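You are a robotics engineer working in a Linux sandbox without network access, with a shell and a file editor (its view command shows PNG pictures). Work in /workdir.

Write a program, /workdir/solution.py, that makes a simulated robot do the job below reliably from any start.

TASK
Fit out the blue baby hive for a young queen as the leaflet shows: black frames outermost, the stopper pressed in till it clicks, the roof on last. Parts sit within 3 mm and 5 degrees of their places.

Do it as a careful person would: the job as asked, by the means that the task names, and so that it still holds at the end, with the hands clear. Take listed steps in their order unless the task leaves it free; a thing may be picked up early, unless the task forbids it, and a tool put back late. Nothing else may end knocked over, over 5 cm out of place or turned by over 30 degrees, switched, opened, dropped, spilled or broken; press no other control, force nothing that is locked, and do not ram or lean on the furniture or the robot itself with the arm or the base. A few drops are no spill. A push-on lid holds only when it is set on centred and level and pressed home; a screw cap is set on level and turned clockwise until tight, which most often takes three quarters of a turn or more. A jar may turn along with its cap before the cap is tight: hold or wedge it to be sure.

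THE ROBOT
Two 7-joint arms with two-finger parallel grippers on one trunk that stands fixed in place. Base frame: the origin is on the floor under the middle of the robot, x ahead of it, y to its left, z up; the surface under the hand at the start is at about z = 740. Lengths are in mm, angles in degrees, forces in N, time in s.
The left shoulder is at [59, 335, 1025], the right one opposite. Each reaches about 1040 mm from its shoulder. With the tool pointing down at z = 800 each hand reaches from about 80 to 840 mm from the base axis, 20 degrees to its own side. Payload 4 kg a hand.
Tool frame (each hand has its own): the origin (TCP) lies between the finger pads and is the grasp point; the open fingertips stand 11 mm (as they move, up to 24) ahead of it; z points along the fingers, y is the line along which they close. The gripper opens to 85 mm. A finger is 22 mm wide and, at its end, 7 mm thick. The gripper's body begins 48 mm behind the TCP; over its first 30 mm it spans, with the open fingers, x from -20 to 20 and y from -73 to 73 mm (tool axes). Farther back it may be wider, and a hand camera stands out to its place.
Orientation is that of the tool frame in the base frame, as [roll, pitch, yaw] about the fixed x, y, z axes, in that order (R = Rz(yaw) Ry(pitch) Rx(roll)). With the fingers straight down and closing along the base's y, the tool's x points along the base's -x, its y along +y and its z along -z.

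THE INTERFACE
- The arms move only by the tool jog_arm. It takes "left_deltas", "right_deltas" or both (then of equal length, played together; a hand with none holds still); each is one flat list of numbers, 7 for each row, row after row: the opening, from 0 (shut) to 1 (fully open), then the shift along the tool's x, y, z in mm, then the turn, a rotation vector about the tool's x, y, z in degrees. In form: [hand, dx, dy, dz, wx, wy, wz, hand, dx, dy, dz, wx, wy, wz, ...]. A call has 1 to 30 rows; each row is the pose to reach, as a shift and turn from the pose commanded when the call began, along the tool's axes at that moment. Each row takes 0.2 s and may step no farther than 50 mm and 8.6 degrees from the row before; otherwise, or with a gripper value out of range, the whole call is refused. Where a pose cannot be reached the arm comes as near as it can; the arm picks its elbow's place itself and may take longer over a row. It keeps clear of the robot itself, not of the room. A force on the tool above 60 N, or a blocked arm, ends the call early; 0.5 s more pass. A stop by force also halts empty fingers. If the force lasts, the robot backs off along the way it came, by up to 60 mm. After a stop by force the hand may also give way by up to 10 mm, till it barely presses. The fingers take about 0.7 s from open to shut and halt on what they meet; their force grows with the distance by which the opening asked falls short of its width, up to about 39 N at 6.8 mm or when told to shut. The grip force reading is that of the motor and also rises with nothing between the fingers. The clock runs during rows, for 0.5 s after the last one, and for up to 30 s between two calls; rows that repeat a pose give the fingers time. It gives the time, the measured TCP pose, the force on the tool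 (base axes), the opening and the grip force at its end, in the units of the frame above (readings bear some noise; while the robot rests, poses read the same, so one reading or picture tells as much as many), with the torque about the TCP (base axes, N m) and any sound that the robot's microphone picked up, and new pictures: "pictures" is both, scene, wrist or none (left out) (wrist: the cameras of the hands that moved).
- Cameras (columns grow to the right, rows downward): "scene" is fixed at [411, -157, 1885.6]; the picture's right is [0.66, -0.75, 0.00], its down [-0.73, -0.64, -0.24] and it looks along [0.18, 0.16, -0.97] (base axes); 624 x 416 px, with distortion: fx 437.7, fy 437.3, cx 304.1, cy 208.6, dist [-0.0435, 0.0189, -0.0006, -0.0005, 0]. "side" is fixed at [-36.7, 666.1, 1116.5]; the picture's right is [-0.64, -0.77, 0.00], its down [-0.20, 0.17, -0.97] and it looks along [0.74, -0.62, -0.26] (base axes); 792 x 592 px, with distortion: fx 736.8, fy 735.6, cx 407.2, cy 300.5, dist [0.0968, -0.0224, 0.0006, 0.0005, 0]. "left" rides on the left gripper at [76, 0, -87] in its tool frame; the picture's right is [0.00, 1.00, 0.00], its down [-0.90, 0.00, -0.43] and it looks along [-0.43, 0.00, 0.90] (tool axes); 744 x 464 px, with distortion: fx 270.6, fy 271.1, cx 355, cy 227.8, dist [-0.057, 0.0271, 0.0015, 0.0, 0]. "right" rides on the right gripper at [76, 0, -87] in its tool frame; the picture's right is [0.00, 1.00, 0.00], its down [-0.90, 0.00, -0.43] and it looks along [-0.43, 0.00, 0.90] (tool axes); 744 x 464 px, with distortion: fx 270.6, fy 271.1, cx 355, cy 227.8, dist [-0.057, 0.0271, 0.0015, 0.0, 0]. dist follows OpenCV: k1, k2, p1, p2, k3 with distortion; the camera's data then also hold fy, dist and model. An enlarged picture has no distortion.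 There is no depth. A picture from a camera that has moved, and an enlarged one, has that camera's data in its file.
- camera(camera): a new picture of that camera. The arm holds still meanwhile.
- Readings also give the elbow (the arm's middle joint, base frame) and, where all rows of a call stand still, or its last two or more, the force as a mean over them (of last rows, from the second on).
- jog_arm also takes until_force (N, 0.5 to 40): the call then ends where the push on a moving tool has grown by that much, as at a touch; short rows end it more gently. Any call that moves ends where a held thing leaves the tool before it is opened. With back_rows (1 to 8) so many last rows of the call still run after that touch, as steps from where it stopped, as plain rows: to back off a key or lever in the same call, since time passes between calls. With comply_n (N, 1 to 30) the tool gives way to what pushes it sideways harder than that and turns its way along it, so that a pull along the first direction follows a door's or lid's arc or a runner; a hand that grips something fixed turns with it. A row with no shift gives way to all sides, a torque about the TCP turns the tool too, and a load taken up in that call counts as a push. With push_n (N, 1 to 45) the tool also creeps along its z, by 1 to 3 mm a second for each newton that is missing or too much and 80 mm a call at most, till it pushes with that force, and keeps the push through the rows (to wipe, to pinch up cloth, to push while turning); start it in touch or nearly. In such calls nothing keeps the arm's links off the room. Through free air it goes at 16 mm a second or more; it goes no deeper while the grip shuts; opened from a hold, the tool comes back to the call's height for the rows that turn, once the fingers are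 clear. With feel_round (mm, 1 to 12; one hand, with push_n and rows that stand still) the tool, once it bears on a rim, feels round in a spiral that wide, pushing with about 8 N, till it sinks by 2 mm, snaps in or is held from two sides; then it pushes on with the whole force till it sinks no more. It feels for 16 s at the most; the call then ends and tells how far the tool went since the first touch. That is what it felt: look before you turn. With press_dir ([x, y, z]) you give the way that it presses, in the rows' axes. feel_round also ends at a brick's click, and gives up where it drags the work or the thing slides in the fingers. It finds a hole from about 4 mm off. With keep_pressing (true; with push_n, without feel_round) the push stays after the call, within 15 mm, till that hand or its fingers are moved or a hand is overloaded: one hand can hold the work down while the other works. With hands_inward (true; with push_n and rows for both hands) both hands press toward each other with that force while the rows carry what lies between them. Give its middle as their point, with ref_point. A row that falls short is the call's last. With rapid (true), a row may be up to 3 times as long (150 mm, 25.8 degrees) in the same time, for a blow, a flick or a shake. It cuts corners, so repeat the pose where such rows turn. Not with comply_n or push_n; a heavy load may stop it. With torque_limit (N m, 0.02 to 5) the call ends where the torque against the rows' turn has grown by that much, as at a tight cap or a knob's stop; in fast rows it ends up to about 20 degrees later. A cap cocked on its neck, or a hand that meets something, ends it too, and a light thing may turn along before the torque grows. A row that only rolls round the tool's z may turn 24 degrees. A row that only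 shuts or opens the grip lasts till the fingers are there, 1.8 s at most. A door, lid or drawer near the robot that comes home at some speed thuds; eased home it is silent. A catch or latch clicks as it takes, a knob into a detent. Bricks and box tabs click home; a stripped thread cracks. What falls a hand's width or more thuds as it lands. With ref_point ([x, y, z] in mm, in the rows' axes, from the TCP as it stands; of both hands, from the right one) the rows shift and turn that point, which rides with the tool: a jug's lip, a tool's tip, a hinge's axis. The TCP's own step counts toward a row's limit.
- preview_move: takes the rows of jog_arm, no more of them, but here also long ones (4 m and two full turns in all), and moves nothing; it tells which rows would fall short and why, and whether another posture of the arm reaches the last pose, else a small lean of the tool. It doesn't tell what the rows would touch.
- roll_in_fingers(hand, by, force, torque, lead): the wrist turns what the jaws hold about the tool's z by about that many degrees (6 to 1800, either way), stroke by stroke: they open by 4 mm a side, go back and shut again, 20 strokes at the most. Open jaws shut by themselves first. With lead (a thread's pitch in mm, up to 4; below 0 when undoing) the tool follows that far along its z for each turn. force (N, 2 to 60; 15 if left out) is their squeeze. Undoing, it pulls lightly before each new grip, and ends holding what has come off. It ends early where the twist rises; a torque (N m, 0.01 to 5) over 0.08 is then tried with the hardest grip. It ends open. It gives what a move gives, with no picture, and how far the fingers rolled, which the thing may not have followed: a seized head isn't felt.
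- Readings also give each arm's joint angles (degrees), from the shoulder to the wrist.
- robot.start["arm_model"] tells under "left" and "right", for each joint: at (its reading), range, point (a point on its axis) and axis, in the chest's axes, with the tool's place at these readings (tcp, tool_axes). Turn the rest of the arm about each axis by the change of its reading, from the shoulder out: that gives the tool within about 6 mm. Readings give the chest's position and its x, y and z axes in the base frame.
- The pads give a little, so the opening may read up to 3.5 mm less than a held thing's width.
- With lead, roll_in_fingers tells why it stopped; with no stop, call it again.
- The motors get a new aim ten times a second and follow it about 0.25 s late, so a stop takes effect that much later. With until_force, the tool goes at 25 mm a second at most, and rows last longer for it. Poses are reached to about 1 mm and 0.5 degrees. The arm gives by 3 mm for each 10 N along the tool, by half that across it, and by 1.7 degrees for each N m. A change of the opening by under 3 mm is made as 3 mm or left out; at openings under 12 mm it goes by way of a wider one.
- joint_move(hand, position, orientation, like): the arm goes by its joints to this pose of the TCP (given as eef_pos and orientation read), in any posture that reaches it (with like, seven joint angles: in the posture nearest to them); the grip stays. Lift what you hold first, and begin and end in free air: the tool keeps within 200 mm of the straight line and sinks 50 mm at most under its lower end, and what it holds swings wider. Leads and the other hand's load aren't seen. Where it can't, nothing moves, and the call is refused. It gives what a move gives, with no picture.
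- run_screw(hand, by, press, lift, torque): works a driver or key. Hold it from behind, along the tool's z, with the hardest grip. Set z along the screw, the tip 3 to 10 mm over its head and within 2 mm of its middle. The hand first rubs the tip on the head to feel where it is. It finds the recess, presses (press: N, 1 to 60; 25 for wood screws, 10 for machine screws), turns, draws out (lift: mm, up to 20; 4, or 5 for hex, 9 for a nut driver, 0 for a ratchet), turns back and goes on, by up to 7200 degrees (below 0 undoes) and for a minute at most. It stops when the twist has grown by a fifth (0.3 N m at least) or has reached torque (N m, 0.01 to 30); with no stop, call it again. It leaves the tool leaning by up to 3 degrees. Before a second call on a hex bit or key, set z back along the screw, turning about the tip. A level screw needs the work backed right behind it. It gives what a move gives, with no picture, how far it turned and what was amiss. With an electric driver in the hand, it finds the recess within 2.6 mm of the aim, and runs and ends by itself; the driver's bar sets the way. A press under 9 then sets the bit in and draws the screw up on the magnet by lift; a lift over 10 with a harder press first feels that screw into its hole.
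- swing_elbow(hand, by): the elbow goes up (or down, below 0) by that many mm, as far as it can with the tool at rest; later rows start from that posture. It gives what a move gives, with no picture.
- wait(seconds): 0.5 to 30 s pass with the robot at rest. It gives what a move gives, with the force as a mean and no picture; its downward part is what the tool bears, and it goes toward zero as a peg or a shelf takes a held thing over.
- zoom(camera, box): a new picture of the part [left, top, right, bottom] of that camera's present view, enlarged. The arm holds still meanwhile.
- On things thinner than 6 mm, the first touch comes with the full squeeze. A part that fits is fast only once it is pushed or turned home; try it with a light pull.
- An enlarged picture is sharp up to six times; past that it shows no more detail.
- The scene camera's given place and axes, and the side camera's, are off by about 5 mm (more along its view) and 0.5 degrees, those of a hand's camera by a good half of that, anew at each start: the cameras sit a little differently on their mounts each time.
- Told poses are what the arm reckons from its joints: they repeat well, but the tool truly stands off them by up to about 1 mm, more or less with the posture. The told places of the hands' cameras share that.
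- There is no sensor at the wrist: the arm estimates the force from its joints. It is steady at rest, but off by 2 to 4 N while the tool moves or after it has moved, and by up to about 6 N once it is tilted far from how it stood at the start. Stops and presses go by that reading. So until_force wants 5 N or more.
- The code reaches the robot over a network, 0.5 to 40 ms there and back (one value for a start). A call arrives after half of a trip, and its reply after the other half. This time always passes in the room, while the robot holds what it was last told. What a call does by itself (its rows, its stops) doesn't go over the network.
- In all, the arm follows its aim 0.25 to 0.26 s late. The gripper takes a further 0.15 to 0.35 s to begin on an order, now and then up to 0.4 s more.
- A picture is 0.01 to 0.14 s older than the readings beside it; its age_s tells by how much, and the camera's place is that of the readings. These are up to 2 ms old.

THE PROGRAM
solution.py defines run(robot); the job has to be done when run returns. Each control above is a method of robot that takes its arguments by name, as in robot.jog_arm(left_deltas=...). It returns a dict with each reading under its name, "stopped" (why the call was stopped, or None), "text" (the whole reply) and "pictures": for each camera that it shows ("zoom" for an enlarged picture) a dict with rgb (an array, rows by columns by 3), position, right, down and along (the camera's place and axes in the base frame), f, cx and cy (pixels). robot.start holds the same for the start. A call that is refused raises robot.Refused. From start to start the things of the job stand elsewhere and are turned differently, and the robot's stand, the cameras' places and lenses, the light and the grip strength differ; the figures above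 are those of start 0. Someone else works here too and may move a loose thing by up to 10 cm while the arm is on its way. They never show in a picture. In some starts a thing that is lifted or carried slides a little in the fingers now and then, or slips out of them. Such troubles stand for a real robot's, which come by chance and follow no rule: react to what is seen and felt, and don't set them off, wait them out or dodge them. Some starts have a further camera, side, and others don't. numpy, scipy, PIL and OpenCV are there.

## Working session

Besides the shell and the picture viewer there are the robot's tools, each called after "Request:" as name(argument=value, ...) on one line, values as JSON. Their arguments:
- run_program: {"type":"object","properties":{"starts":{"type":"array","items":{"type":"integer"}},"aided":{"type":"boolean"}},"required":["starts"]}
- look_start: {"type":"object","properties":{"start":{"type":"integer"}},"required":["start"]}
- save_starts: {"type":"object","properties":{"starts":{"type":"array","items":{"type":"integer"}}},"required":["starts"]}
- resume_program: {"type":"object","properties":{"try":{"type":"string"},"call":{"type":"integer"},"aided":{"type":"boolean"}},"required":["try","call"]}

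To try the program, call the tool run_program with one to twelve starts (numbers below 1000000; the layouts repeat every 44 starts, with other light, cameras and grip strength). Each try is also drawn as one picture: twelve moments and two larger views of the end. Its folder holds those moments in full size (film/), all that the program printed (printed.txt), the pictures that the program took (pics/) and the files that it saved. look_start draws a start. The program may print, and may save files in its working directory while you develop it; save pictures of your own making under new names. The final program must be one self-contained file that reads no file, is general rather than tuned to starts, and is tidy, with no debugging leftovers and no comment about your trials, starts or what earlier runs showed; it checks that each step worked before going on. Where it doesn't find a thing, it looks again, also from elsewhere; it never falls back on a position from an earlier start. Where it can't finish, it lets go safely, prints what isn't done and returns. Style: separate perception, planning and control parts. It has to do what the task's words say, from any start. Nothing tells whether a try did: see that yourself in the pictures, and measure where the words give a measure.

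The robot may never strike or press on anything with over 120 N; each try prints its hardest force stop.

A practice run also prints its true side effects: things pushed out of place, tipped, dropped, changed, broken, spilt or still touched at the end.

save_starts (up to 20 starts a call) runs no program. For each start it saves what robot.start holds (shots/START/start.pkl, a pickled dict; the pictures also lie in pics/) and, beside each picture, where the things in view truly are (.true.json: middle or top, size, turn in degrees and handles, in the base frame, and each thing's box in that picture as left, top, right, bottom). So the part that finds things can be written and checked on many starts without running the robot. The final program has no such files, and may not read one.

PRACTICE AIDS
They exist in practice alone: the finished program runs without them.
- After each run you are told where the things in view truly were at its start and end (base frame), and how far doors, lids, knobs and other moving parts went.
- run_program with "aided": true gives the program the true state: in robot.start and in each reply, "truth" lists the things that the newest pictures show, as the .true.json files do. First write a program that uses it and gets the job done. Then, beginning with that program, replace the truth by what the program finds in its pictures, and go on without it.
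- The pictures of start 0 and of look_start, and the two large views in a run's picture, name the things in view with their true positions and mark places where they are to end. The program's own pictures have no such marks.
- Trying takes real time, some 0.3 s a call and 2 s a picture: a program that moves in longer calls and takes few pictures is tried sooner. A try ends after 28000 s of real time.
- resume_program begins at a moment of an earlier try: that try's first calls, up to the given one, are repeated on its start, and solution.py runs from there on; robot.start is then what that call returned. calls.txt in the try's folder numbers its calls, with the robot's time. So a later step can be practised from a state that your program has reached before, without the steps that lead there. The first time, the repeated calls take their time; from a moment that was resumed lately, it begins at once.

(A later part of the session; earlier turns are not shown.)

View /workdir/m.png

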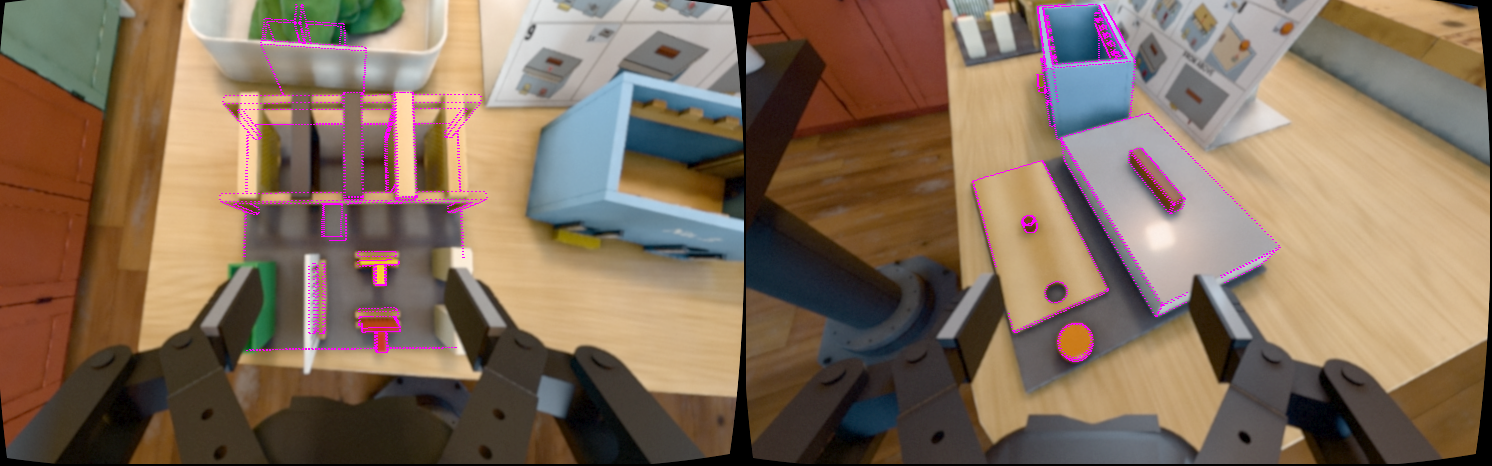

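```bash
cd /workdir; ls -la . src dev runs shots | head -100; cat src/a_geom.py src/b_shape.py
```

```text
.:
total 836
drwxr-xr-x  8 agent agent   4096 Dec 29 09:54 .
drwxr-xr-x 22 root  root    4096 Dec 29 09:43 ..
drwxr-xr-x  2 agent agent   4096 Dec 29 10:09 dev
-rw-r--r--  1 agent agent 811404 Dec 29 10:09 m.png
drwxr-xr-x  2 agent agent   4096 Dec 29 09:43 pics
drwxr-xr-x  8 agent agent   4096 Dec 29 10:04 runs
drwxr-xr-x 22 agent agent   4096 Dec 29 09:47 shots
-rw-r--r--  1 agent agent   6083 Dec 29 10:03 solution.py
drwxr-xr-x  2 agent agent   4096 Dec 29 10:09 src
drwxr-xr-x  3 agent agent   4096 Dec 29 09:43 start0

dev:
total 112
drwxr-xr-x 2 agent agent 4096 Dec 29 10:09 .
drwxr-xr-x 8 agent agent 4096 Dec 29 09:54 ..
-rw-r--r-- 1 agent agent 3044 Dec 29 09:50 base.py
-rw-r--r-- 1 agent agent 1684 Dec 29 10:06 col.py
-rw-r--r-- 1 agent agent 8308 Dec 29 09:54 core.py
-rw-r--r-- 1 agent agent 1329 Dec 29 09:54 f1.pkl
-rw-r--r-- 1 agent agent 1026 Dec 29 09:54 f1.py
-rw-r--r-- 1 agent agent 2096 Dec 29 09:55 f2.pkl
-rw-r--r-- 1 agent agent  704 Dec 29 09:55 f2.py
-rw-r--r-- 1 agent agent 5481 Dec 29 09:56 f3.pkl
-rw-r--r-- 1 agent agent 1231 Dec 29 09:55 f3.py
-rw-r--r-- 1 agent agent 6738 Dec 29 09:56 f4.pkl
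-rw-r--r-- 1 agent agent 1196 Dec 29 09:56 f4.py
-rw-r--r-- 1 agent agent  770 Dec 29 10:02 f5.py
-rw-r--r-- 1 agent agent 1856 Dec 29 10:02 f6.py
-rw-r--r-- 1 agent agent  754 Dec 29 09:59 k1.py
-rw-r--r-- 1 agent agent 1248 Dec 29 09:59 kin.py
-rw-r--r-- 1 agent agent 1027 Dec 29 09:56 lay.py
-rw-r--r-- 1 agent agent  519 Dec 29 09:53 lm.py
-rw-r--r-- 1 agent agent 2193 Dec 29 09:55 models.py
-rw-r--r-- 1 agent agent  558 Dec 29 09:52 mont.py
-rw-r--r-- 1 agent agent 1262 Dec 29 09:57 reach.py
-rw-r--r-- 1 agent agent  910 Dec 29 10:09 show.py
-rw-r--r-- 1 agent agent 1577 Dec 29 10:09 t1.py

runs:
total 32
drwxr-xr-x 8 agent agent 4096 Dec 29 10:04 .
drwxr-xr-x 8 agent agent 4096 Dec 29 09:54 ..
drwxr-xr-x 4 agent agent 4096 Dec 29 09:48 002_start0
drwxr-xr-x 4 agent agent 4096 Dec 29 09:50 003_start0
drwxr-xr-x 4 agent agent 4096 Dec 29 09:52 004_start0
drwxr-xr-x 3 agent agent 4096 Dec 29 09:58 005_start6
drwxr-xr-x 4 agent agent 4096 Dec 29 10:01 006_start0
drwxr-xr-x 4 agent agent 4096 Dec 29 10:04 007_start0

shots:
total 88
drwxr-xr-x 22 agent agent 4096 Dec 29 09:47 .
drwxr-xr-x  8 agent agent 4096 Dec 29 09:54 ..
drwxr-xr-x  3 agent agent 4096 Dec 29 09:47 0
drwxr-xr-x  3 agent agent 4096 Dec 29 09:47 1
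drwxr-xr-x  3 agent agent 4096 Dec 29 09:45 10
drwxr-xr-x  3 agent agent 4096 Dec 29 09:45 11
drwxr-xr-x  3 agent agent 4096 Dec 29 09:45 12
drwxr-xr-x  3 agent agent 4096 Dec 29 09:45 13
drwxr-xr-x  3 agent agent 4096 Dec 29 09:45 14
drwxr-xr-x  3 agent agent 4096 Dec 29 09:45 15
drwxr-xr-x  3 agent agent 4096 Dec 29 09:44 16
drwxr-xr-x  3 agent agent 4096 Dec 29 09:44 17
drwxr-xr-x  3 agent agent 4096 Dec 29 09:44 18
drwxr-xr-x  3 agent agent 4096 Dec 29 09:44 19
drwxr-xr-x  3 agent agent 4096 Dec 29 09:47 2
drwxr-xr-x  3 agent agent 4096 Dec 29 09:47 3
drwxr-xr-x  3 agent agent 4096 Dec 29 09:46 4
drwxr-xr-x  3 agent agent 4096 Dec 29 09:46 5
drwxr-xr-x  3 agent agent 4096 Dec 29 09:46 6
drwxr-xr-x  3 agent agent 4096 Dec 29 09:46 7
drwxr-xr-x  3 agent agent 4096 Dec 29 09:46 8
drwxr-xr-x  3 agent agent 4096 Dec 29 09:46 9

src:
total 44
drwxr-xr-x 2 agent agent  4096 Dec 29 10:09 .
drwxr-xr-x 8 agent agent  4096 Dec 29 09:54 ..
-rw-r--r-- 1 agent agent  2099 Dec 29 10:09 a_geom.py
-rw-r--r-- 1 agent agent  6482 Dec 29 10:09 b_shape.py
-rw-r--r-- 1 agent agent  6047 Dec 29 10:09 c_kit.py
-rw-r--r-- 1 agent agent 15920 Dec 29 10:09 d_vision.py
"""Fits out the baby hive in the order of its leaflet.

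Every part is found and measured by fitting its shape to the pictures of the
hand cameras. One hand works while the other watches from the side.
"""
from dataclasses import dataclass
from functools import lru_cache
from itertools import product

import cv2
import numpy as np
from scipy.spatial import ConvexHull
from scipy.spatial.transform import Rotation

# ======================================================================
# Geometry (mm and degrees; poses are 4 x 4 matrices)
# ======================================================================

UP = np.array([0.0, 0.0, 1.0])


def pose(rotation=None, position=(0.0, 0.0, 0.0)):
    matrix = np.eye(4)
    if rotation is not None:
        matrix[:3, :3] = rotation
    matrix[:3, 3] = position
    return matrix


def shift(x=0.0, y=0.0, z=0.0):
    return pose(None, (x, y, z))


def turn(axis, degrees):
    return pose(Rotation.from_euler(axis, degrees, degrees=True).as_matrix())


def upright(x, y, z, yaw):
    return shift(x, y, z) @ turn("z", yaw)


def inv(matrix):
    return pose(matrix[:3, :3].T, -matrix[:3, :3].T @ matrix[:3, 3])


def apply(matrix, points):
    return np.asarray(points, float) @ matrix[:3, :3].T + matrix[:3, 3]


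def from_twist(twist):
    """Pose from a shift and a rotation vector."""
    return pose(Rotation.from_rotvec(twist[3:], degrees=True).as_matrix(), twist[:3])


def to_twist(matrix):
    return np.r_[matrix[:3, 3], Rotation.from_matrix(matrix[:3, :3]).as_rotvec(degrees=True)]


def gap(first, second):
    """Distance and angle between two poses."""
    twist = to_twist(inv(first) @ second)
    return np.linalg.norm(twist[:3]), np.linalg.norm(twist[3:])


def yaw_of(matrix):
    return np.degrees(np.arctan2(matrix[1, 0], matrix[0, 0]))


def lean_of(matrix):
    return np.degrees(np.arccos(np.clip(matrix[2, 2], -1.0, 1.0)))


def wrap(degrees, period=360.0):
    return (degrees + period / 2) % period - period / 2


def unit(vectors):
    return vectors / np.maximum(np.linalg.norm(vectors, axis=-1, keepdims=True), 1e-9)


# ======================================================================
# Shapes: unions of convex solids
# ======================================================================

@dataclass
class Solid:
    corners: np.ndarray
    colour: str = ""


def block(xs, ys, zs, colour="", bevel=0.0):
    """A box, with all its edges bevelled on request."""
    corners = np.array(list(product(xs, ys, zs)), float)
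    if bevel:
        inward = np.sign(corners.mean(0) - corners) * bevel
        corners = np.concatenate([corners + inward * (1 - axis) for axis in np.eye(3)])
    return Solid(corners, colour)


def stack(levels, colour=""):
    """The hull of level rectangles, each given as (xs, ys, z)."""
    corners = [(x, y, z) for xs, ys, z in levels for x in xs for y in ys]
    return Solid(np.array(corners, float), colour)


def ring(radius, z, x=0.0, sides=32):
    angles = np.arange(sides) * 2 * np.pi / sides
    return np.c_[x + radius * np.cos(angles), radius * np.sin(angles), np.full(sides, z)]


def turned(profile, colour=""):
    """A round solid from pairs of radius and height."""
    return Solid(np.concatenate([ring(radius, z) for radius, z in profile]), colour)


def both(half):
    return (-half, half)


def mirrored(side, *values):
    return tuple(side * value for value in values)


class Shape:
    """Solids, with points sampled along their edges and on their faces."""

    def __init__(self, solids, lines=(), spacing=3.0):
        self.solids = solids
        self.hulls = [ConvexHull(solid.corners) for solid in solids]
        planes = [np.unique(hull.equations.round(5), axis=0) for hull in self.hulls]
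        self.first_plane = np.cumsum([0] + [len(group) for group in planes[:-1]])
        self.planes = np.concatenate(planes).astype(np.float32)
        self.corners = np.concatenate([solid.corners for solid in solids])
        self.low, self.high = self.corners.min(0), self.corners.max(0)
        self.centre = (self.low + self.high) / 2
        self.radius = np.linalg.norm(self.high - self.centre)
        self.box = np.array(list(product(*zip(self.low, self.high))))
        self.spacing = spacing
        self._sample_edges(lines)
        self._sample_faces()

    def distance(self, points):
        """Distance of points from the shape: negative inside, too small off corners."""
        heights = np.asarray(points, np.float32) @ self.planes[:, :3].T + self.planes[:, 3]
        return np.maximum.reduceat(heights, self.first_plane, axis=1).min(1)

    def hides(self, points, eye, skin=0.15):
        """Which of the points the shape hides from the eye."""
        rays = eye - points
        share = np.clip(((self.centre - points) * rays).sum(1) / (rays * rays).sum(1), 0, 1)
        near = np.linalg.norm(points + share[:, None] * rays - self.centre, axis=1) < self.radius
        hidden = np.zeros(len(points), bool)
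        if near.any():
            normals, offsets = self.planes[:, :3], self.planes[:, 3] + np.float32(skin)
            start = points[near].astype(np.float32) @ normals.T + offsets
            end = normals @ eye.astype(np.float32) + offsets
            with np.errstate(divide="ignore", invalid="ignore"):
                crossing = start / (start - end)
            enter = np.where(start > 0, np.where(end > 0, 2, crossing), 0)
            leave = np.where((end > 0) & (start <= 0), crossing, 1)
            hidden[near] = (np.maximum.reduceat(enter, self.first_plane, axis=1)
                            < np.minimum.reduceat(leave, self.first_plane, axis=1)).any(1)
        return hidden

    def _along(self, first, second):
        count = max(1, round(np.linalg.norm(second - first) / self.spacing))
        return first + ((np.arange(count) + 0.5) / count)[:, None] * (second - first)

    def _sample_edges(self, lines):
        rows, colours = [], []
        for solid, hull in zip(self.solids, self.hulls):
            for face, neighbours in enumerate(hull.neighbors):
                for corner, other in enumerate(neighbours):
                    normals = hull.equations[[face, other], :3]
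                    if other < face or normals[0] @ normals[1] > 0.9995:
                        continue
                    first, second = solid.corners[np.delete(hull.simplices[face], corner)]
                    for point in self._along(first, second):
                        rows.append((point, unit(second - first), *normals))
                        colours.append(solid.colour)
        points, _, first, second = np.array(rows).transpose(1, 0, 2)
        cosine = (first * second).sum(1, keepdims=True)
        into_first, into_second = unit(cosine * first - second), unit(cosine * second - first)
        first_covered, second_covered, buried = (
            self.distance(points + 0.3 * way) < 0
            for way in (first + into_first, second + into_second, first + second))
        convex = ~(first_covered | second_covered | buried)
        concave = buried & (first_covered ^ second_covered)
        kept = np.flatnonzero(convex | concave)
        rows, colours = [rows[i] for i in kept], [colours[i] for i in kept]
        concave = list(concave[kept])
        for line in lines:
            for first, second in zip(line[:-1], line[1:]):
                for point in self._along(first, second):
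                    rows.append((point, unit(second - first), UP, UP))
                    colours.append("")
                    concave.append(True)
        self.edge, self.tangent, self.first, self.second = np.array(rows).transpose(1, 0, 2)
        self.edge_colour, self.concave = np.array(colours), np.array(concave)
        self.sharp = (self.first * self.second).sum(1) < 0.85

    def _sample_faces(self, count=400):
        triangles = np.concatenate([s.corners[h.simplices] for s, h in zip(self.solids, self.hulls)])
        normals = np.concatenate([hull.equations[:, :3] for hull in self.hulls])
        colours = np.repeat([s.colour for s in self.solids], [len(h.simplices) for h in self.hulls])
        sides = triangles[:, 1:] - triangles[:, :1]
        areas = np.linalg.norm(np.cross(sides[:, 0], sides[:, 1]), axis=1)
        random = np.random.default_rng(0)
        picks = random.choice(len(areas), count, p=areas / areas.sum())
        points = (random.dirichlet(np.ones(3), count)[:, :, None] * triangles[picks]).sum(1)
        free = self.distance(points + 0.3 * normals[picks]) > 0
        self.face, self.face_colour = points[free], colours[picks][free]
```

```bash
cd /workdir; cat src/c_kit.py src/d_vision.py
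```

```text
# ======================================================================
# The kit and the gripper. Each part's origin is the middle of its foot;
# the hive's x runs to the right along its front wall, its y to the back.
# ======================================================================

TABLE_Z = 740.0
BOARD_THICKNESS = 8.0
RIM_Z = 115.0
NOTCH_X = (-95.0, -59.0, -23.0, 13.0, 49.0)
GUIDE_X = 59.0
FEED_HOLE_X = 94.0
RACK_X = (-100.0, -50.0, 0.0, 50.0, 100.0)
RACK_Y = 78.0


def hive_shape():
    solids = [block(both(116), both(53), (0, 10))]
    gaps = [-116.0] + [x + half for x in NOTCH_X for half in both(9.7)] + [65.0]
    posts = ((65.0, 71.7), (76.7, 83.5))
    for side in (-1, 1):
        rail = mirrored(side, 46, 53)
        solids += [block(both(126), mirrored(side, 53, 63), (0, RIM_Z), "blue"),
                   block(mirrored(side, 116, 126), both(53), (0, RIM_Z), "blue"),
                   block((-116, 65), rail, (83, 95)),
                   block((83.5, 116), mirrored(side, 45, 53), (10, 60))]
        teeth = [(xs, 95, 103) for xs in zip(gaps[::2], gaps[1::2])]
        for (left, right), foot, top in teeth + [(xs, 10, 104) for xs in posts]:
            solids.append(stack([((left, right), rail, foot), ((left, right), rail, 99),
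                                 ((left + 2, right - 2), rail, top)]))
    for x in both(GUIDE_X):
        solids.append(block((x - 27, x + 27), (-71.6, -63), (0, 11)))
        for side in (-1, 1):
            solids += [block((x + side * 21, x + side * 27), (-71.6, -63), (11, 41.5)),
                       block((x + side * 16, x + side * 21), (-71.6, -68), (11, 39.5))]
    solids.append(block((-GUIDE_X - 27, -GUIDE_X + 27), (-85, -71.6), (0, 11), "yellow"))
    return Shape(solids, spacing=4.0)


def comb_board_shape():
    solids = [block(both(140), both(145), (0, BOARD_THICKNESS), "black", bevel=1.5)]
    for side in (-1, 1):
        rail = (RACK_Y + side * 46, RACK_Y + side * 54)
        solids.append(block(both(130), rail, (81, 93.5), "wood"))
        solids += [block(mirrored(end, 122, 130), rail, (8, 81), "wood") for end in (-1, 1)]
        solids.append(block((-45 + side * 2.5, -45 + side * 8.5), (-120, -40), (8, 28), "wood"))
        solids += [block((5, 51), (y + side * 2.5, y + side * 8.5), (8, 26), "wood")
                   for y in (-34, -104)]
    return Shape(solids, spacing=4.0)


def frame_shape(colour, sheet):
    return Shape([block(both(9), both(52), (75, 85), colour, bevel=0.6),
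                  block(both(9), (-42.4, -36.4), (0, 75), colour),
                  block(both(9), (36.4, 42.4), (0, 75), colour),
                  block(both(9), both(36.4), (0, 6), colour),
                  block(both(sheet), both(36.4), (6, 75))])


def feeder_shape():
    solids = [block(both(12), both(41), (0, 3), "green"),
              block(both(12), both(3), (3, 70), "green"),
              block(both(11.2), both(3), (70, 96), "green", bevel=0.6)]
    for side in (-1, 1):
        solids += [block(mirrored(side, 12, 15), both(44), (0, 70), "green"),
                   block(both(12), mirrored(side, 41, 44), (0, 70), "green")]
    return Shape(solids, spacing=2.5)


def fondant_shape():
    inner, outer = (both(9), both(16)), (both(10.5), both(17.5))
    levels = [(*inner, 0), (*outer, 1.5), (*outer, 70.5), (*inner, 72)]
    return Shape([stack(levels, "cream")], spacing=2.0)


def slide_shape(colour):
    return Shape([block(both(20), both(2), (0, 52), colour),
                  block(both(6), (-24, -1), (40, 52), colour, bevel=1.0)], spacing=1.5)


def cover_shape():
    hole = ring(11.8, 6, FEED_HOLE_X)
    return Shape([block(both(115), both(52), (0, 6), "wood"),
                  turned([(8, 6), (8, 20.5), (6.5, 22)], "brown")],
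                 lines=[np.r_[hole, hole[:1]]])


def roof_shape():
    solids = [block(both(136), both(73), (34, 40), "grey"),
              block(both(50), both(9), (39, 58), "brown", bevel=1.8)]
    for side in (-1, 1):
        solids += [block(both(135.6), mirrored(side, 64.6, 72.6), (0, 34), "grey"),
                   block(mirrored(side, 127.6, 135.6), both(64.6), (0, 34), "grey")]
    return Shape(solids, spacing=4.0)


HIVE = hive_shape()
COMB_BOARD = comb_board_shape()
EXCLUDER = Shape([block(both(2), both(52), (0, 96), "white")])
FEEDER = feeder_shape()
FONDANT = fondant_shape()
COMB_FRAME = frame_shape("wood", 7.5)
BLACK_FRAME = frame_shape("black", 1.5)
ENTRANCE_SLIDE = slide_shape("yellow")
VENT_SLIDE = slide_shape("red")
COVER = cover_shape()
STOPPER = Shape([turned([(10.5, 0), (11.6, 1.2), (11.6, 6)], "orange"),
                 turned([(16, 6), (16, 16.5), (14.5, 18)], "orange")], spacing=2.0)
ROOF = roof_shape()


def finger_reach(width):
    """How far the fingertips stand ahead of the TCP at an opening."""
    return 24.0 - 13.0 * (max(width - 10.0, 0.0) / 75.0) ** 2


@lru_cache(maxsize=None)
def gripper_shape(width):
    """The gripper and the wrist behind it, in the tool frame."""
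    pad, tip = width / 2, finger_reach(width)
    solids = [turned([(38, -72), (45, -150), (45, -330)]),
              block((60, 92), both(22), (-122, -93))]
    for side in (-1, 1):
        solids += [
            block(both(11), mirrored(side, pad, pad + 7), (tip - 37.5, tip)),
            block(both(7.5), mirrored(side, pad + 7, pad + 13.5), (tip - 40, tip - 6)),
            stack([(both(19.5), mirrored(side, pad + 1, pad + 14), tip - 38),
                   (both(19.5), mirrored(side, 5, 20), -78)]),
            stack([(both(14), mirrored(side, pad + 14, pad + 30), tip - 43),
                   (both(14), mirrored(side, pad + 14, pad + 34), tip - 51),
                   (both(14), mirrored(side, 40, 66 + width / 12), -60),
                   (both(14), mirrored(side, 25, 66 + width / 12), -80)])]
    return Shape(solids)


@dataclass(eq=False)
class Thing:
    name: str
    shape: Shape
    pose: np.ndarray = None

    def points(self, local):
        return apply(self.pose, local)

    def middle(self):
        return self.points(self.shape.centre)


# ======================================================================
# Perception
# ======================================================================

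# Ranges of log(red / green), log(blue / green) and brightness.
COLOURS = {
    "blue": ((-1.4, -0.12), (0.05, 0.8), (15, 255)),
    "green": ((-2.5, -0.35), (-2.0, -0.1), (15, 255)),
    "red": ((0.85, 3.0), (-0.7, 0.4), (35, 255)),
    "orange": ((0.42, 1.1), (-3.0, -0.9), (45, 255)),
    "yellow": ((0.0, 0.4), (-3.0, -0.85), (45, 255)),
    "brown": ((0.35, 1.2), (-1.0, -0.05), (20, 220)),
    "wood": ((0.08, 0.55), (-1.5, -0.25), (45, 255)),
    "cream": ((-0.1, 0.14), (-0.4, 0.04), (80, 255)),
    "white": ((-0.16, 0.12), (-0.2, 0.12), (80, 255)),
    "grey": ((-0.14, 0.16), (-0.16, 0.16), (55, 255)),
    "black": ((-0.3, 0.35), (-0.25, 0.45), (0, 115)),
}


def colour_match(rgb, colour):
    """How well pixels fit a named colour, from 0 to 1."""
    logs = np.log(np.asarray(rgb, np.float32) + 8)
    values = (logs[..., 0] - logs[..., 1], logs[..., 2] - logs[..., 1], rgb.max(-1))
    miss = sum((np.maximum(np.maximum(low - value, value - high), 0) / scale) ** 2
               for value, (low, high), scale in zip(values, COLOURS[colour], (0.07, 0.1, 25)))
    return np.exp(-miss)


def camera_pose(picture):
    left, _, right = np.linalg.svd(np.c_[picture["right"], picture["down"], picture["along"]])
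    return pose(left @ right, picture["position"])


class View:
    """An undistorted picture, its camera's pose, and the grippers as they stood."""

    def __init__(self, picture, correction, grippers):
        self.image = picture["rgb"].astype(np.float32)
        self.size = np.array(self.image.shape[1::-1])
        self.told = camera_pose(picture)
        self.pose = self.told @ correction
        self.focal = picture["f"]
        self.principal = np.array([picture["cx"], picture["cy"]])
        self.grippers = grippers

    @property
    def eye(self):
        return self.pose[:3, 3]

    def pixels(self, local):
        return local[..., :2] / np.maximum(local[..., 2:], 1.0) * self.focal + self.principal

    def project(self, points):
        return self.pixels(apply(inv(self.pose), points))

    def sample(self, pixels):
        return cv2.remap(self.image, pixels.astype(np.float32), None, cv2.INTER_LINEAR,
                         borderMode=cv2.BORDER_REPLICATE)

    def sees(self, points, things):
        """Which points lie in the picture with none of the things before them."""
        local = apply(inv(self.pose), points)
        pixels = self.pixels(local)
        seen = (local[:, 2] > 20) & (pixels > 4).all(1) & (pixels < self.size - 5).all(1)
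        for thing in list(things) + self.grippers:
            index, back = np.flatnonzero(seen), inv(thing.pose)
            skin = -1.0 if thing in self.grippers else 0.15
            seen[index] = ~thing.shape.hides(apply(back, points[index]), apply(back, self.eye), skin)
        return seen


class Outline:
    """The edges of one thing that one view should show."""

    def __init__(self, view, thing, others, most=700):
        self.view, self.thing = view, thing
        shape = thing.shape
        rays = unit(apply(inv(thing.pose), view.eye) - shape.edge)
        first, second = (rays * shape.first).sum(1), (rays * shape.second).sum(1)
        border = (first * second < 0) & ~shape.concave
        crease = (np.minimum(first, second) > 0.08) & shape.sharp & ~shape.concave
        across = abs((rays * shape.tangent).sum(1)) < 0.97
        index = np.flatnonzero((border | crease | shape.concave) & across)
        blockers = [thing] + [other for other in others if other is not thing]
        index = index[view.sees(thing.points(shape.edge[index]), blockers)]
        self.length = len(index) * shape.spacing
        if len(index) > most:
            index = index[np.linspace(0, len(index) - 1, most).astype(int)]
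        self.points, self.tangents = shape.edge[index], shape.tangent[index]
        self.outward = unit(shape.first + shape.second)[index]
        self.colours = np.where(border[index], shape.edge_colour[index], "")
        bevel = (shape.first * shape.second).sum(1) > 0.5
        self.weights = np.where(border, 1.0, np.where(shape.concave | bevel, 0.25, 0.6))[index]

    def linearise(self):
        """Projects the points; finds how they move along their normals in the picture."""
        view = self.view
        to_camera = inv(view.pose) @ self.thing.pose
        local = apply(to_camera, self.points)
        self.pixels = view.pixels(local)
        along = unit(view.pixels(apply(to_camera, self.points + 0.1 * self.tangents)) - self.pixels)
        normals = along[:, ::-1] * (-1, 1)
        outward = view.pixels(apply(to_camera, self.points + 0.1 * self.outward)) - self.pixels
        self.normals = normals * np.where((normals * outward).sum(1) < 0, -1, 1)[:, None]
        depth = local[:, 2:]
        slope = np.c_[self.normals, -(self.normals * local[:, :2]).sum(1, keepdims=True) / depth]
        slope *= view.focal / depth
        own = slope @ to_camera[:3, :3]
        arms = self.points - self.thing.shape.centre
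        self.by_thing = np.c_[own, np.radians(np.cross(arms, own))]
        self.by_camera = -np.c_[slope, np.radians(np.cross(local, slope))]
        self.scale = view.focal / np.median(depth)

    def scan(self, reach):
        """Strength and exact offset of the picture's edges within reach pixels of each point."""
        offsets = np.arange(-reach - 4, reach + 5.0)
        line = self.pixels[:, None] + offsets[:, None] * self.normals[:, None]
        along = self.normals[:, None, ::-1] * (-1, 1)
        profile = sum(self.view.sample(line + step * along) for step in (-2.4, -1.2, 0, 1.2, 2.4)) / 5
        slope = np.linalg.norm(profile[:, 4:-2] - profile[:, 2:-4], axis=2)
        before, here, after = slope[:, :-2], slope[:, 1:-1], slope[:, 2:]
        contrast = here / (profile[:, 4:-4].mean(2) + 45)
        strength = np.where((here >= before) & (here > after), contrast ** 2 / (contrast ** 2 + 0.008), 0)
        for colour in set(self.colours) - {""}:
            rows = self.colours == colour
            strength[rows] *= 0.35 + 0.65 * colour_match(profile[rows, 1:-7], colour)
        exact = 0.5 * (before - after) / np.minimum(before - 2 * here + after, -1e-6)
        return strength, offsets[4:-4] + np.clip(exact, -0.5, 0.5)

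    def nearest(self, millimetres):
        """Strength and offset of the most likely edge near each point, and the reach used."""
        reach = max(2, round(millimetres * self.scale))
        strength, offsets = self.scan(reach)
        best = (strength * np.exp(-(offsets / reach) ** 2)).argmax(1)
        rows = np.arange(len(best))
        return strength[rows, best], offsets[rows, best], reach


def outlines(views, thing, others, most=700):
    found = [Outline(view, thing, others, most) for view in views]
    return [outline for outline in found if len(outline.points) >= 4]


def nudge(thing, twist):
    """Shifts a thing along its own axes and turns it about its middle."""
    middle = shift(*thing.shape.centre)
    thing.pose = thing.pose @ middle @ from_twist(twist) @ inv(middle)


def snap(views, thing, others, spread, crowd=1500):
    """Moves a thing, by up to about twice the spread, to where its edges fit best."""
    spread = np.asarray(spread, float)
    parts = outlines(views, thing, others, most=220)
    if not parts:
        return
    scans = []
    for part in parts:
        part.linearise()
        reach = int(np.clip(2.2 * np.linalg.norm(part.by_thing * spread, axis=1).max(), 4, 110))
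        scans.append((part.scan(reach)[0].astype(np.float32), reach))
    total = sum(part.weights.sum() for part in parts)
    random = np.random.default_rng(1)
    tries = random.normal(size=(crowd, 6))
    tries[0] = 0
    extent = max(spread[:3].max(), np.radians(spread[3:].max()) * thing.shape.radius * 0.6)
    for share in (0.3, 0.2, 0.13, 0.08, 0.05):
        score = -0.006 * (tries ** 2).sum(1)
        for part, (strength, reach) in zip(parts, scans):
            blur = max(0.8, share * extent * part.scale)
            table = cv2.dilate(strength, np.ones((1, 2 * round(blur * 0.7) + 1), np.uint8))
            table = cv2.GaussianBlur(table, (2 * round(2 * blur) + 1, 1), 0.7 * blur)
            table = np.pad(table, ((0, 0), (1, 1)))
            columns = np.rint((tries * spread) @ part.by_thing.T).astype(int) + reach + 1
            score += table[np.arange(len(table)), np.clip(columns, 0, 2 * reach + 2)] @ part.weights / total
        best = tries[np.argsort(-score)[:crowd // 30]]
        tries = np.repeat(best, 30, axis=0) + share * random.normal(size=(30 * len(best), 6))
        tries[::30] = best
    nudge(thing, best[0] * spread)


def refine(views, spreads, others, slack, mount=None, reaches=(1.5, 1.2, 1.0, 0.8, 0.8)):
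    """Least squares fit of things to the edges in views.

    spreads tells how far each thing may be off, and slack how far each view's camera. With
    mount, the views share a further error of that spread, which is returned.
    """
    things = list(spreads)
    parts = [part for thing in things for part in outlines(views, thing, others)]
    shared = mount if mount is not None else np.full(6, 1e-4)
    prior = 1 / np.concatenate([spreads[thing] for thing in things] + list(slack) + [shared]) ** 2
    state = np.zeros(len(prior))
    starts = [view.pose for view in views]
    for millimetres in reaches:
        normal, gradient = np.diag(prior), -prior * state
        for part in parts:
            part.linearise()
            strength, offsets, reach = part.nearest(millimetres)
            weights = 0.6 * part.weights * strength / (1 + (offsets / max(0.7, reach / 3.5)) ** 2) ** 2
            first = 6 * things.index(part.thing)
            second = 6 * (len(things) + views.index(part.view))
            columns = np.r_[first:first + 6, second:second + 6, len(state) - 6:len(state)]
            jacobian = np.c_[part.by_thing, part.by_camera, part.by_camera]
            normal[np.ix_(columns, columns)] += jacobian.T @ (jacobian * weights[:, None])
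            gradient[columns] += jacobian.T @ (weights * offsets)
        step = np.linalg.solve(normal, gradient)
        state += step
        for thing, twist in zip(things, step.reshape(-1, 6)):
            nudge(thing, twist)
        for view, start, twist in zip(views, starts, state.reshape(-1, 6)[len(things):]):
            view.pose = start @ from_twist(state[-6:] + twist)
    return state[-6:]


@dataclass
class Evidence:
    """How well a thing's pose is borne out: by edges, by colour, and by how many mm of edge."""
    edges: float
    colour: float
    length: float

    @property
    def score(self):
        return self.edges * (0.25 + 0.75 * self.colour) * min(1.0, self.length / 60)

    def __bool__(self):
        return bool(self.edges > 0.42 and self.colour > 0.5 and self.length > 30)


def evidence(views, thing, others):
    parts = outlines(views, thing, others)
    found = total = 0.0
    for part in parts:
        part.linearise()
        strength, offsets, _ = part.nearest(1.0)
        found += part.weights @ (strength * (abs(offsets) < max(1.1, 0.55 * part.scale)))
        total += part.weights.sum()
    matches = []
    points, colours = thing.points(thing.shape.face), thing.shape.face_colour
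    for view in views:
        seen = view.sees(points, [thing] + [other for other in others if other is not thing])
        for colour in set(colours[seen]) - {""}:
            rgb = view.sample(view.project(points[seen & (colours == colour)])[None])[0]
            matches += list(colour_match(rgb, colour))
    return Evidence(found / max(total, 1e-9), float(np.mean(matches)) if matches else 1.0,
                    sum(part.length for part in parts))


def steady(views):
    """The slack of views whose cameras are taken as they are."""
    return [np.full(6, 1e-3) for _ in views]


def fit(views, thing, others, spread):
    """Fits one thing, starting from its present pose."""
    snap(views, thing, others, spread)
    snap(views, thing, others, np.minimum(spread, (1.5, 1.5, 1.5, 2, 2, 2)))
    refine(views, {thing: spread}, others, steady(views))
    return evidence(views, thing, others)


class PlanView:
    """A view redrawn as seen from straight above, true at one height."""

    STEP = 2.0

    def __init__(self, view, height, region):
        (x0, x1), (y0, y1) = region
        xs, ys = np.arange(x0, x1, self.STEP), np.arange(y0, y1, self.STEP)
        self.grid = np.stack([*np.meshgrid(xs, ys), np.full((len(ys), len(xs)), height)], -1)
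        coarse = self.grid[::4, ::4]
        seen = view.sees(coarse.reshape(-1, 3), []).reshape(coarse.shape[:2]).astype(np.float32)
        self.seen = cv2.resize(seen, (len(xs), len(ys)))
        self.image = view.sample(view.project(self.grid))
        level = self.image.mean(2, keepdims=True) + 45
        dx, dy = (cv2.Sobel(self.image, cv2.CV_32F, *order) / level / 4 for order in ((1, 0), (0, 1)))
        xx, yy, xy = (dx * dx).sum(2), (dy * dy).sum(2), (dx * dy).sum(2)
        self.edges = [self.seen * part / (xx + yy + 0.02) for part in (xx - yy, 2 * xy)]

    def correlate(self, image, points, weights):
        cells = np.rint(points[:, :2] / self.STEP).astype(int)
        half = abs(cells).max() + 1
        kernel = np.zeros((2 * half + 1, 2 * half + 1), np.float32)
        np.add.at(kernel, (cells[:, 1] + half, cells[:, 0] + half), weights)
        return cv2.filter2D(image, -1, kernel / len(points), borderType=cv2.BORDER_CONSTANT)


def top_pattern(shape, rest):
    """Edges and face points at the height that shows most of a resting shape from above."""
    eye = apply(inv(rest), UP * 1e4)
    edge, tangent = apply(rest, shape.edge), shape.tangent @ rest[:3, :3].T
    shown = ~shape.hides(shape.edge, eye, -0.0) | ~shape.hides(apply(inv(rest), edge + UP), eye)
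    shown &= shape.sharp & (abs(tangent[:, 2]) < 0.6)
    heights = edge[shown, 2]
    height = max(heights, key=lambda z: (abs(heights - z) < 2).sum() + z / 2)
    shown &= abs(edge[:, 2] - height) < 4
    low, high = edge[shown].min(0), edge[shown].max(0)
    cells = np.random.default_rng(2).uniform(low, high, (1500, 3))
    cells[:, 2] = height - 1
    local = apply(inv(rest), cells)
    inside = (shape.distance(local) < 0) & (shape.distance(apply(inv(rest), cells + 6 * UP)) > 0)
    colours = list(shape.edge_colour[shown])
    return height, edge[shown], tangent[shown], cells[inside], max(set(colours), key=colours.count)


def candidates(view, shape, rest, region, yaws, count):
    """Likely poses of a shape that rests as given, shifted and turned within a region."""
    height, edge, tangent, face, colour = top_pattern(shape, rest)
    plan = PlanView(view, height, region)
    coloured = (colour_match(plan.image, colour) * plan.seen).astype(np.float32)
    edges = [cv2.GaussianBlur(part, (0, 0), 0.9) for part in plan.edges]
    span = np.linalg.norm(edge[:, :2], axis=1).max()
    best, best_yaw = np.zeros(plan.seen.shape), np.zeros(plan.seen.shape)
    for yaw in np.arange(*yaws, min(12.0, np.degrees(4.0 / span))):
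        points = apply(turn("z", yaw), edge)
        doubled = 2 * (np.arctan2(tangent[:, 1], tangent[:, 0]) + np.radians(yaw + 90))
        score = (plan.correlate(edges[0], points, np.cos(doubled))
                 + plan.correlate(edges[1], points, np.sin(doubled)))
        score = np.maximum(score + 0.1, 0) * (0.1 + plan.correlate(coloured, apply(turn("z", yaw), face), 1))
        best_yaw[score > best] = yaw
        best = np.maximum(best, score)
    poses = []
    for _ in range(count):
        row, column = np.unravel_index(best.argmax(), best.shape)
        poses.append(upright(*plan.grid[row, column, :2], 0, best_yaw[row, column]) @ rest)
        best[max(row - 4, 0):row + 5, max(column - 4, 0):column + 5] = 0
    return poses
```

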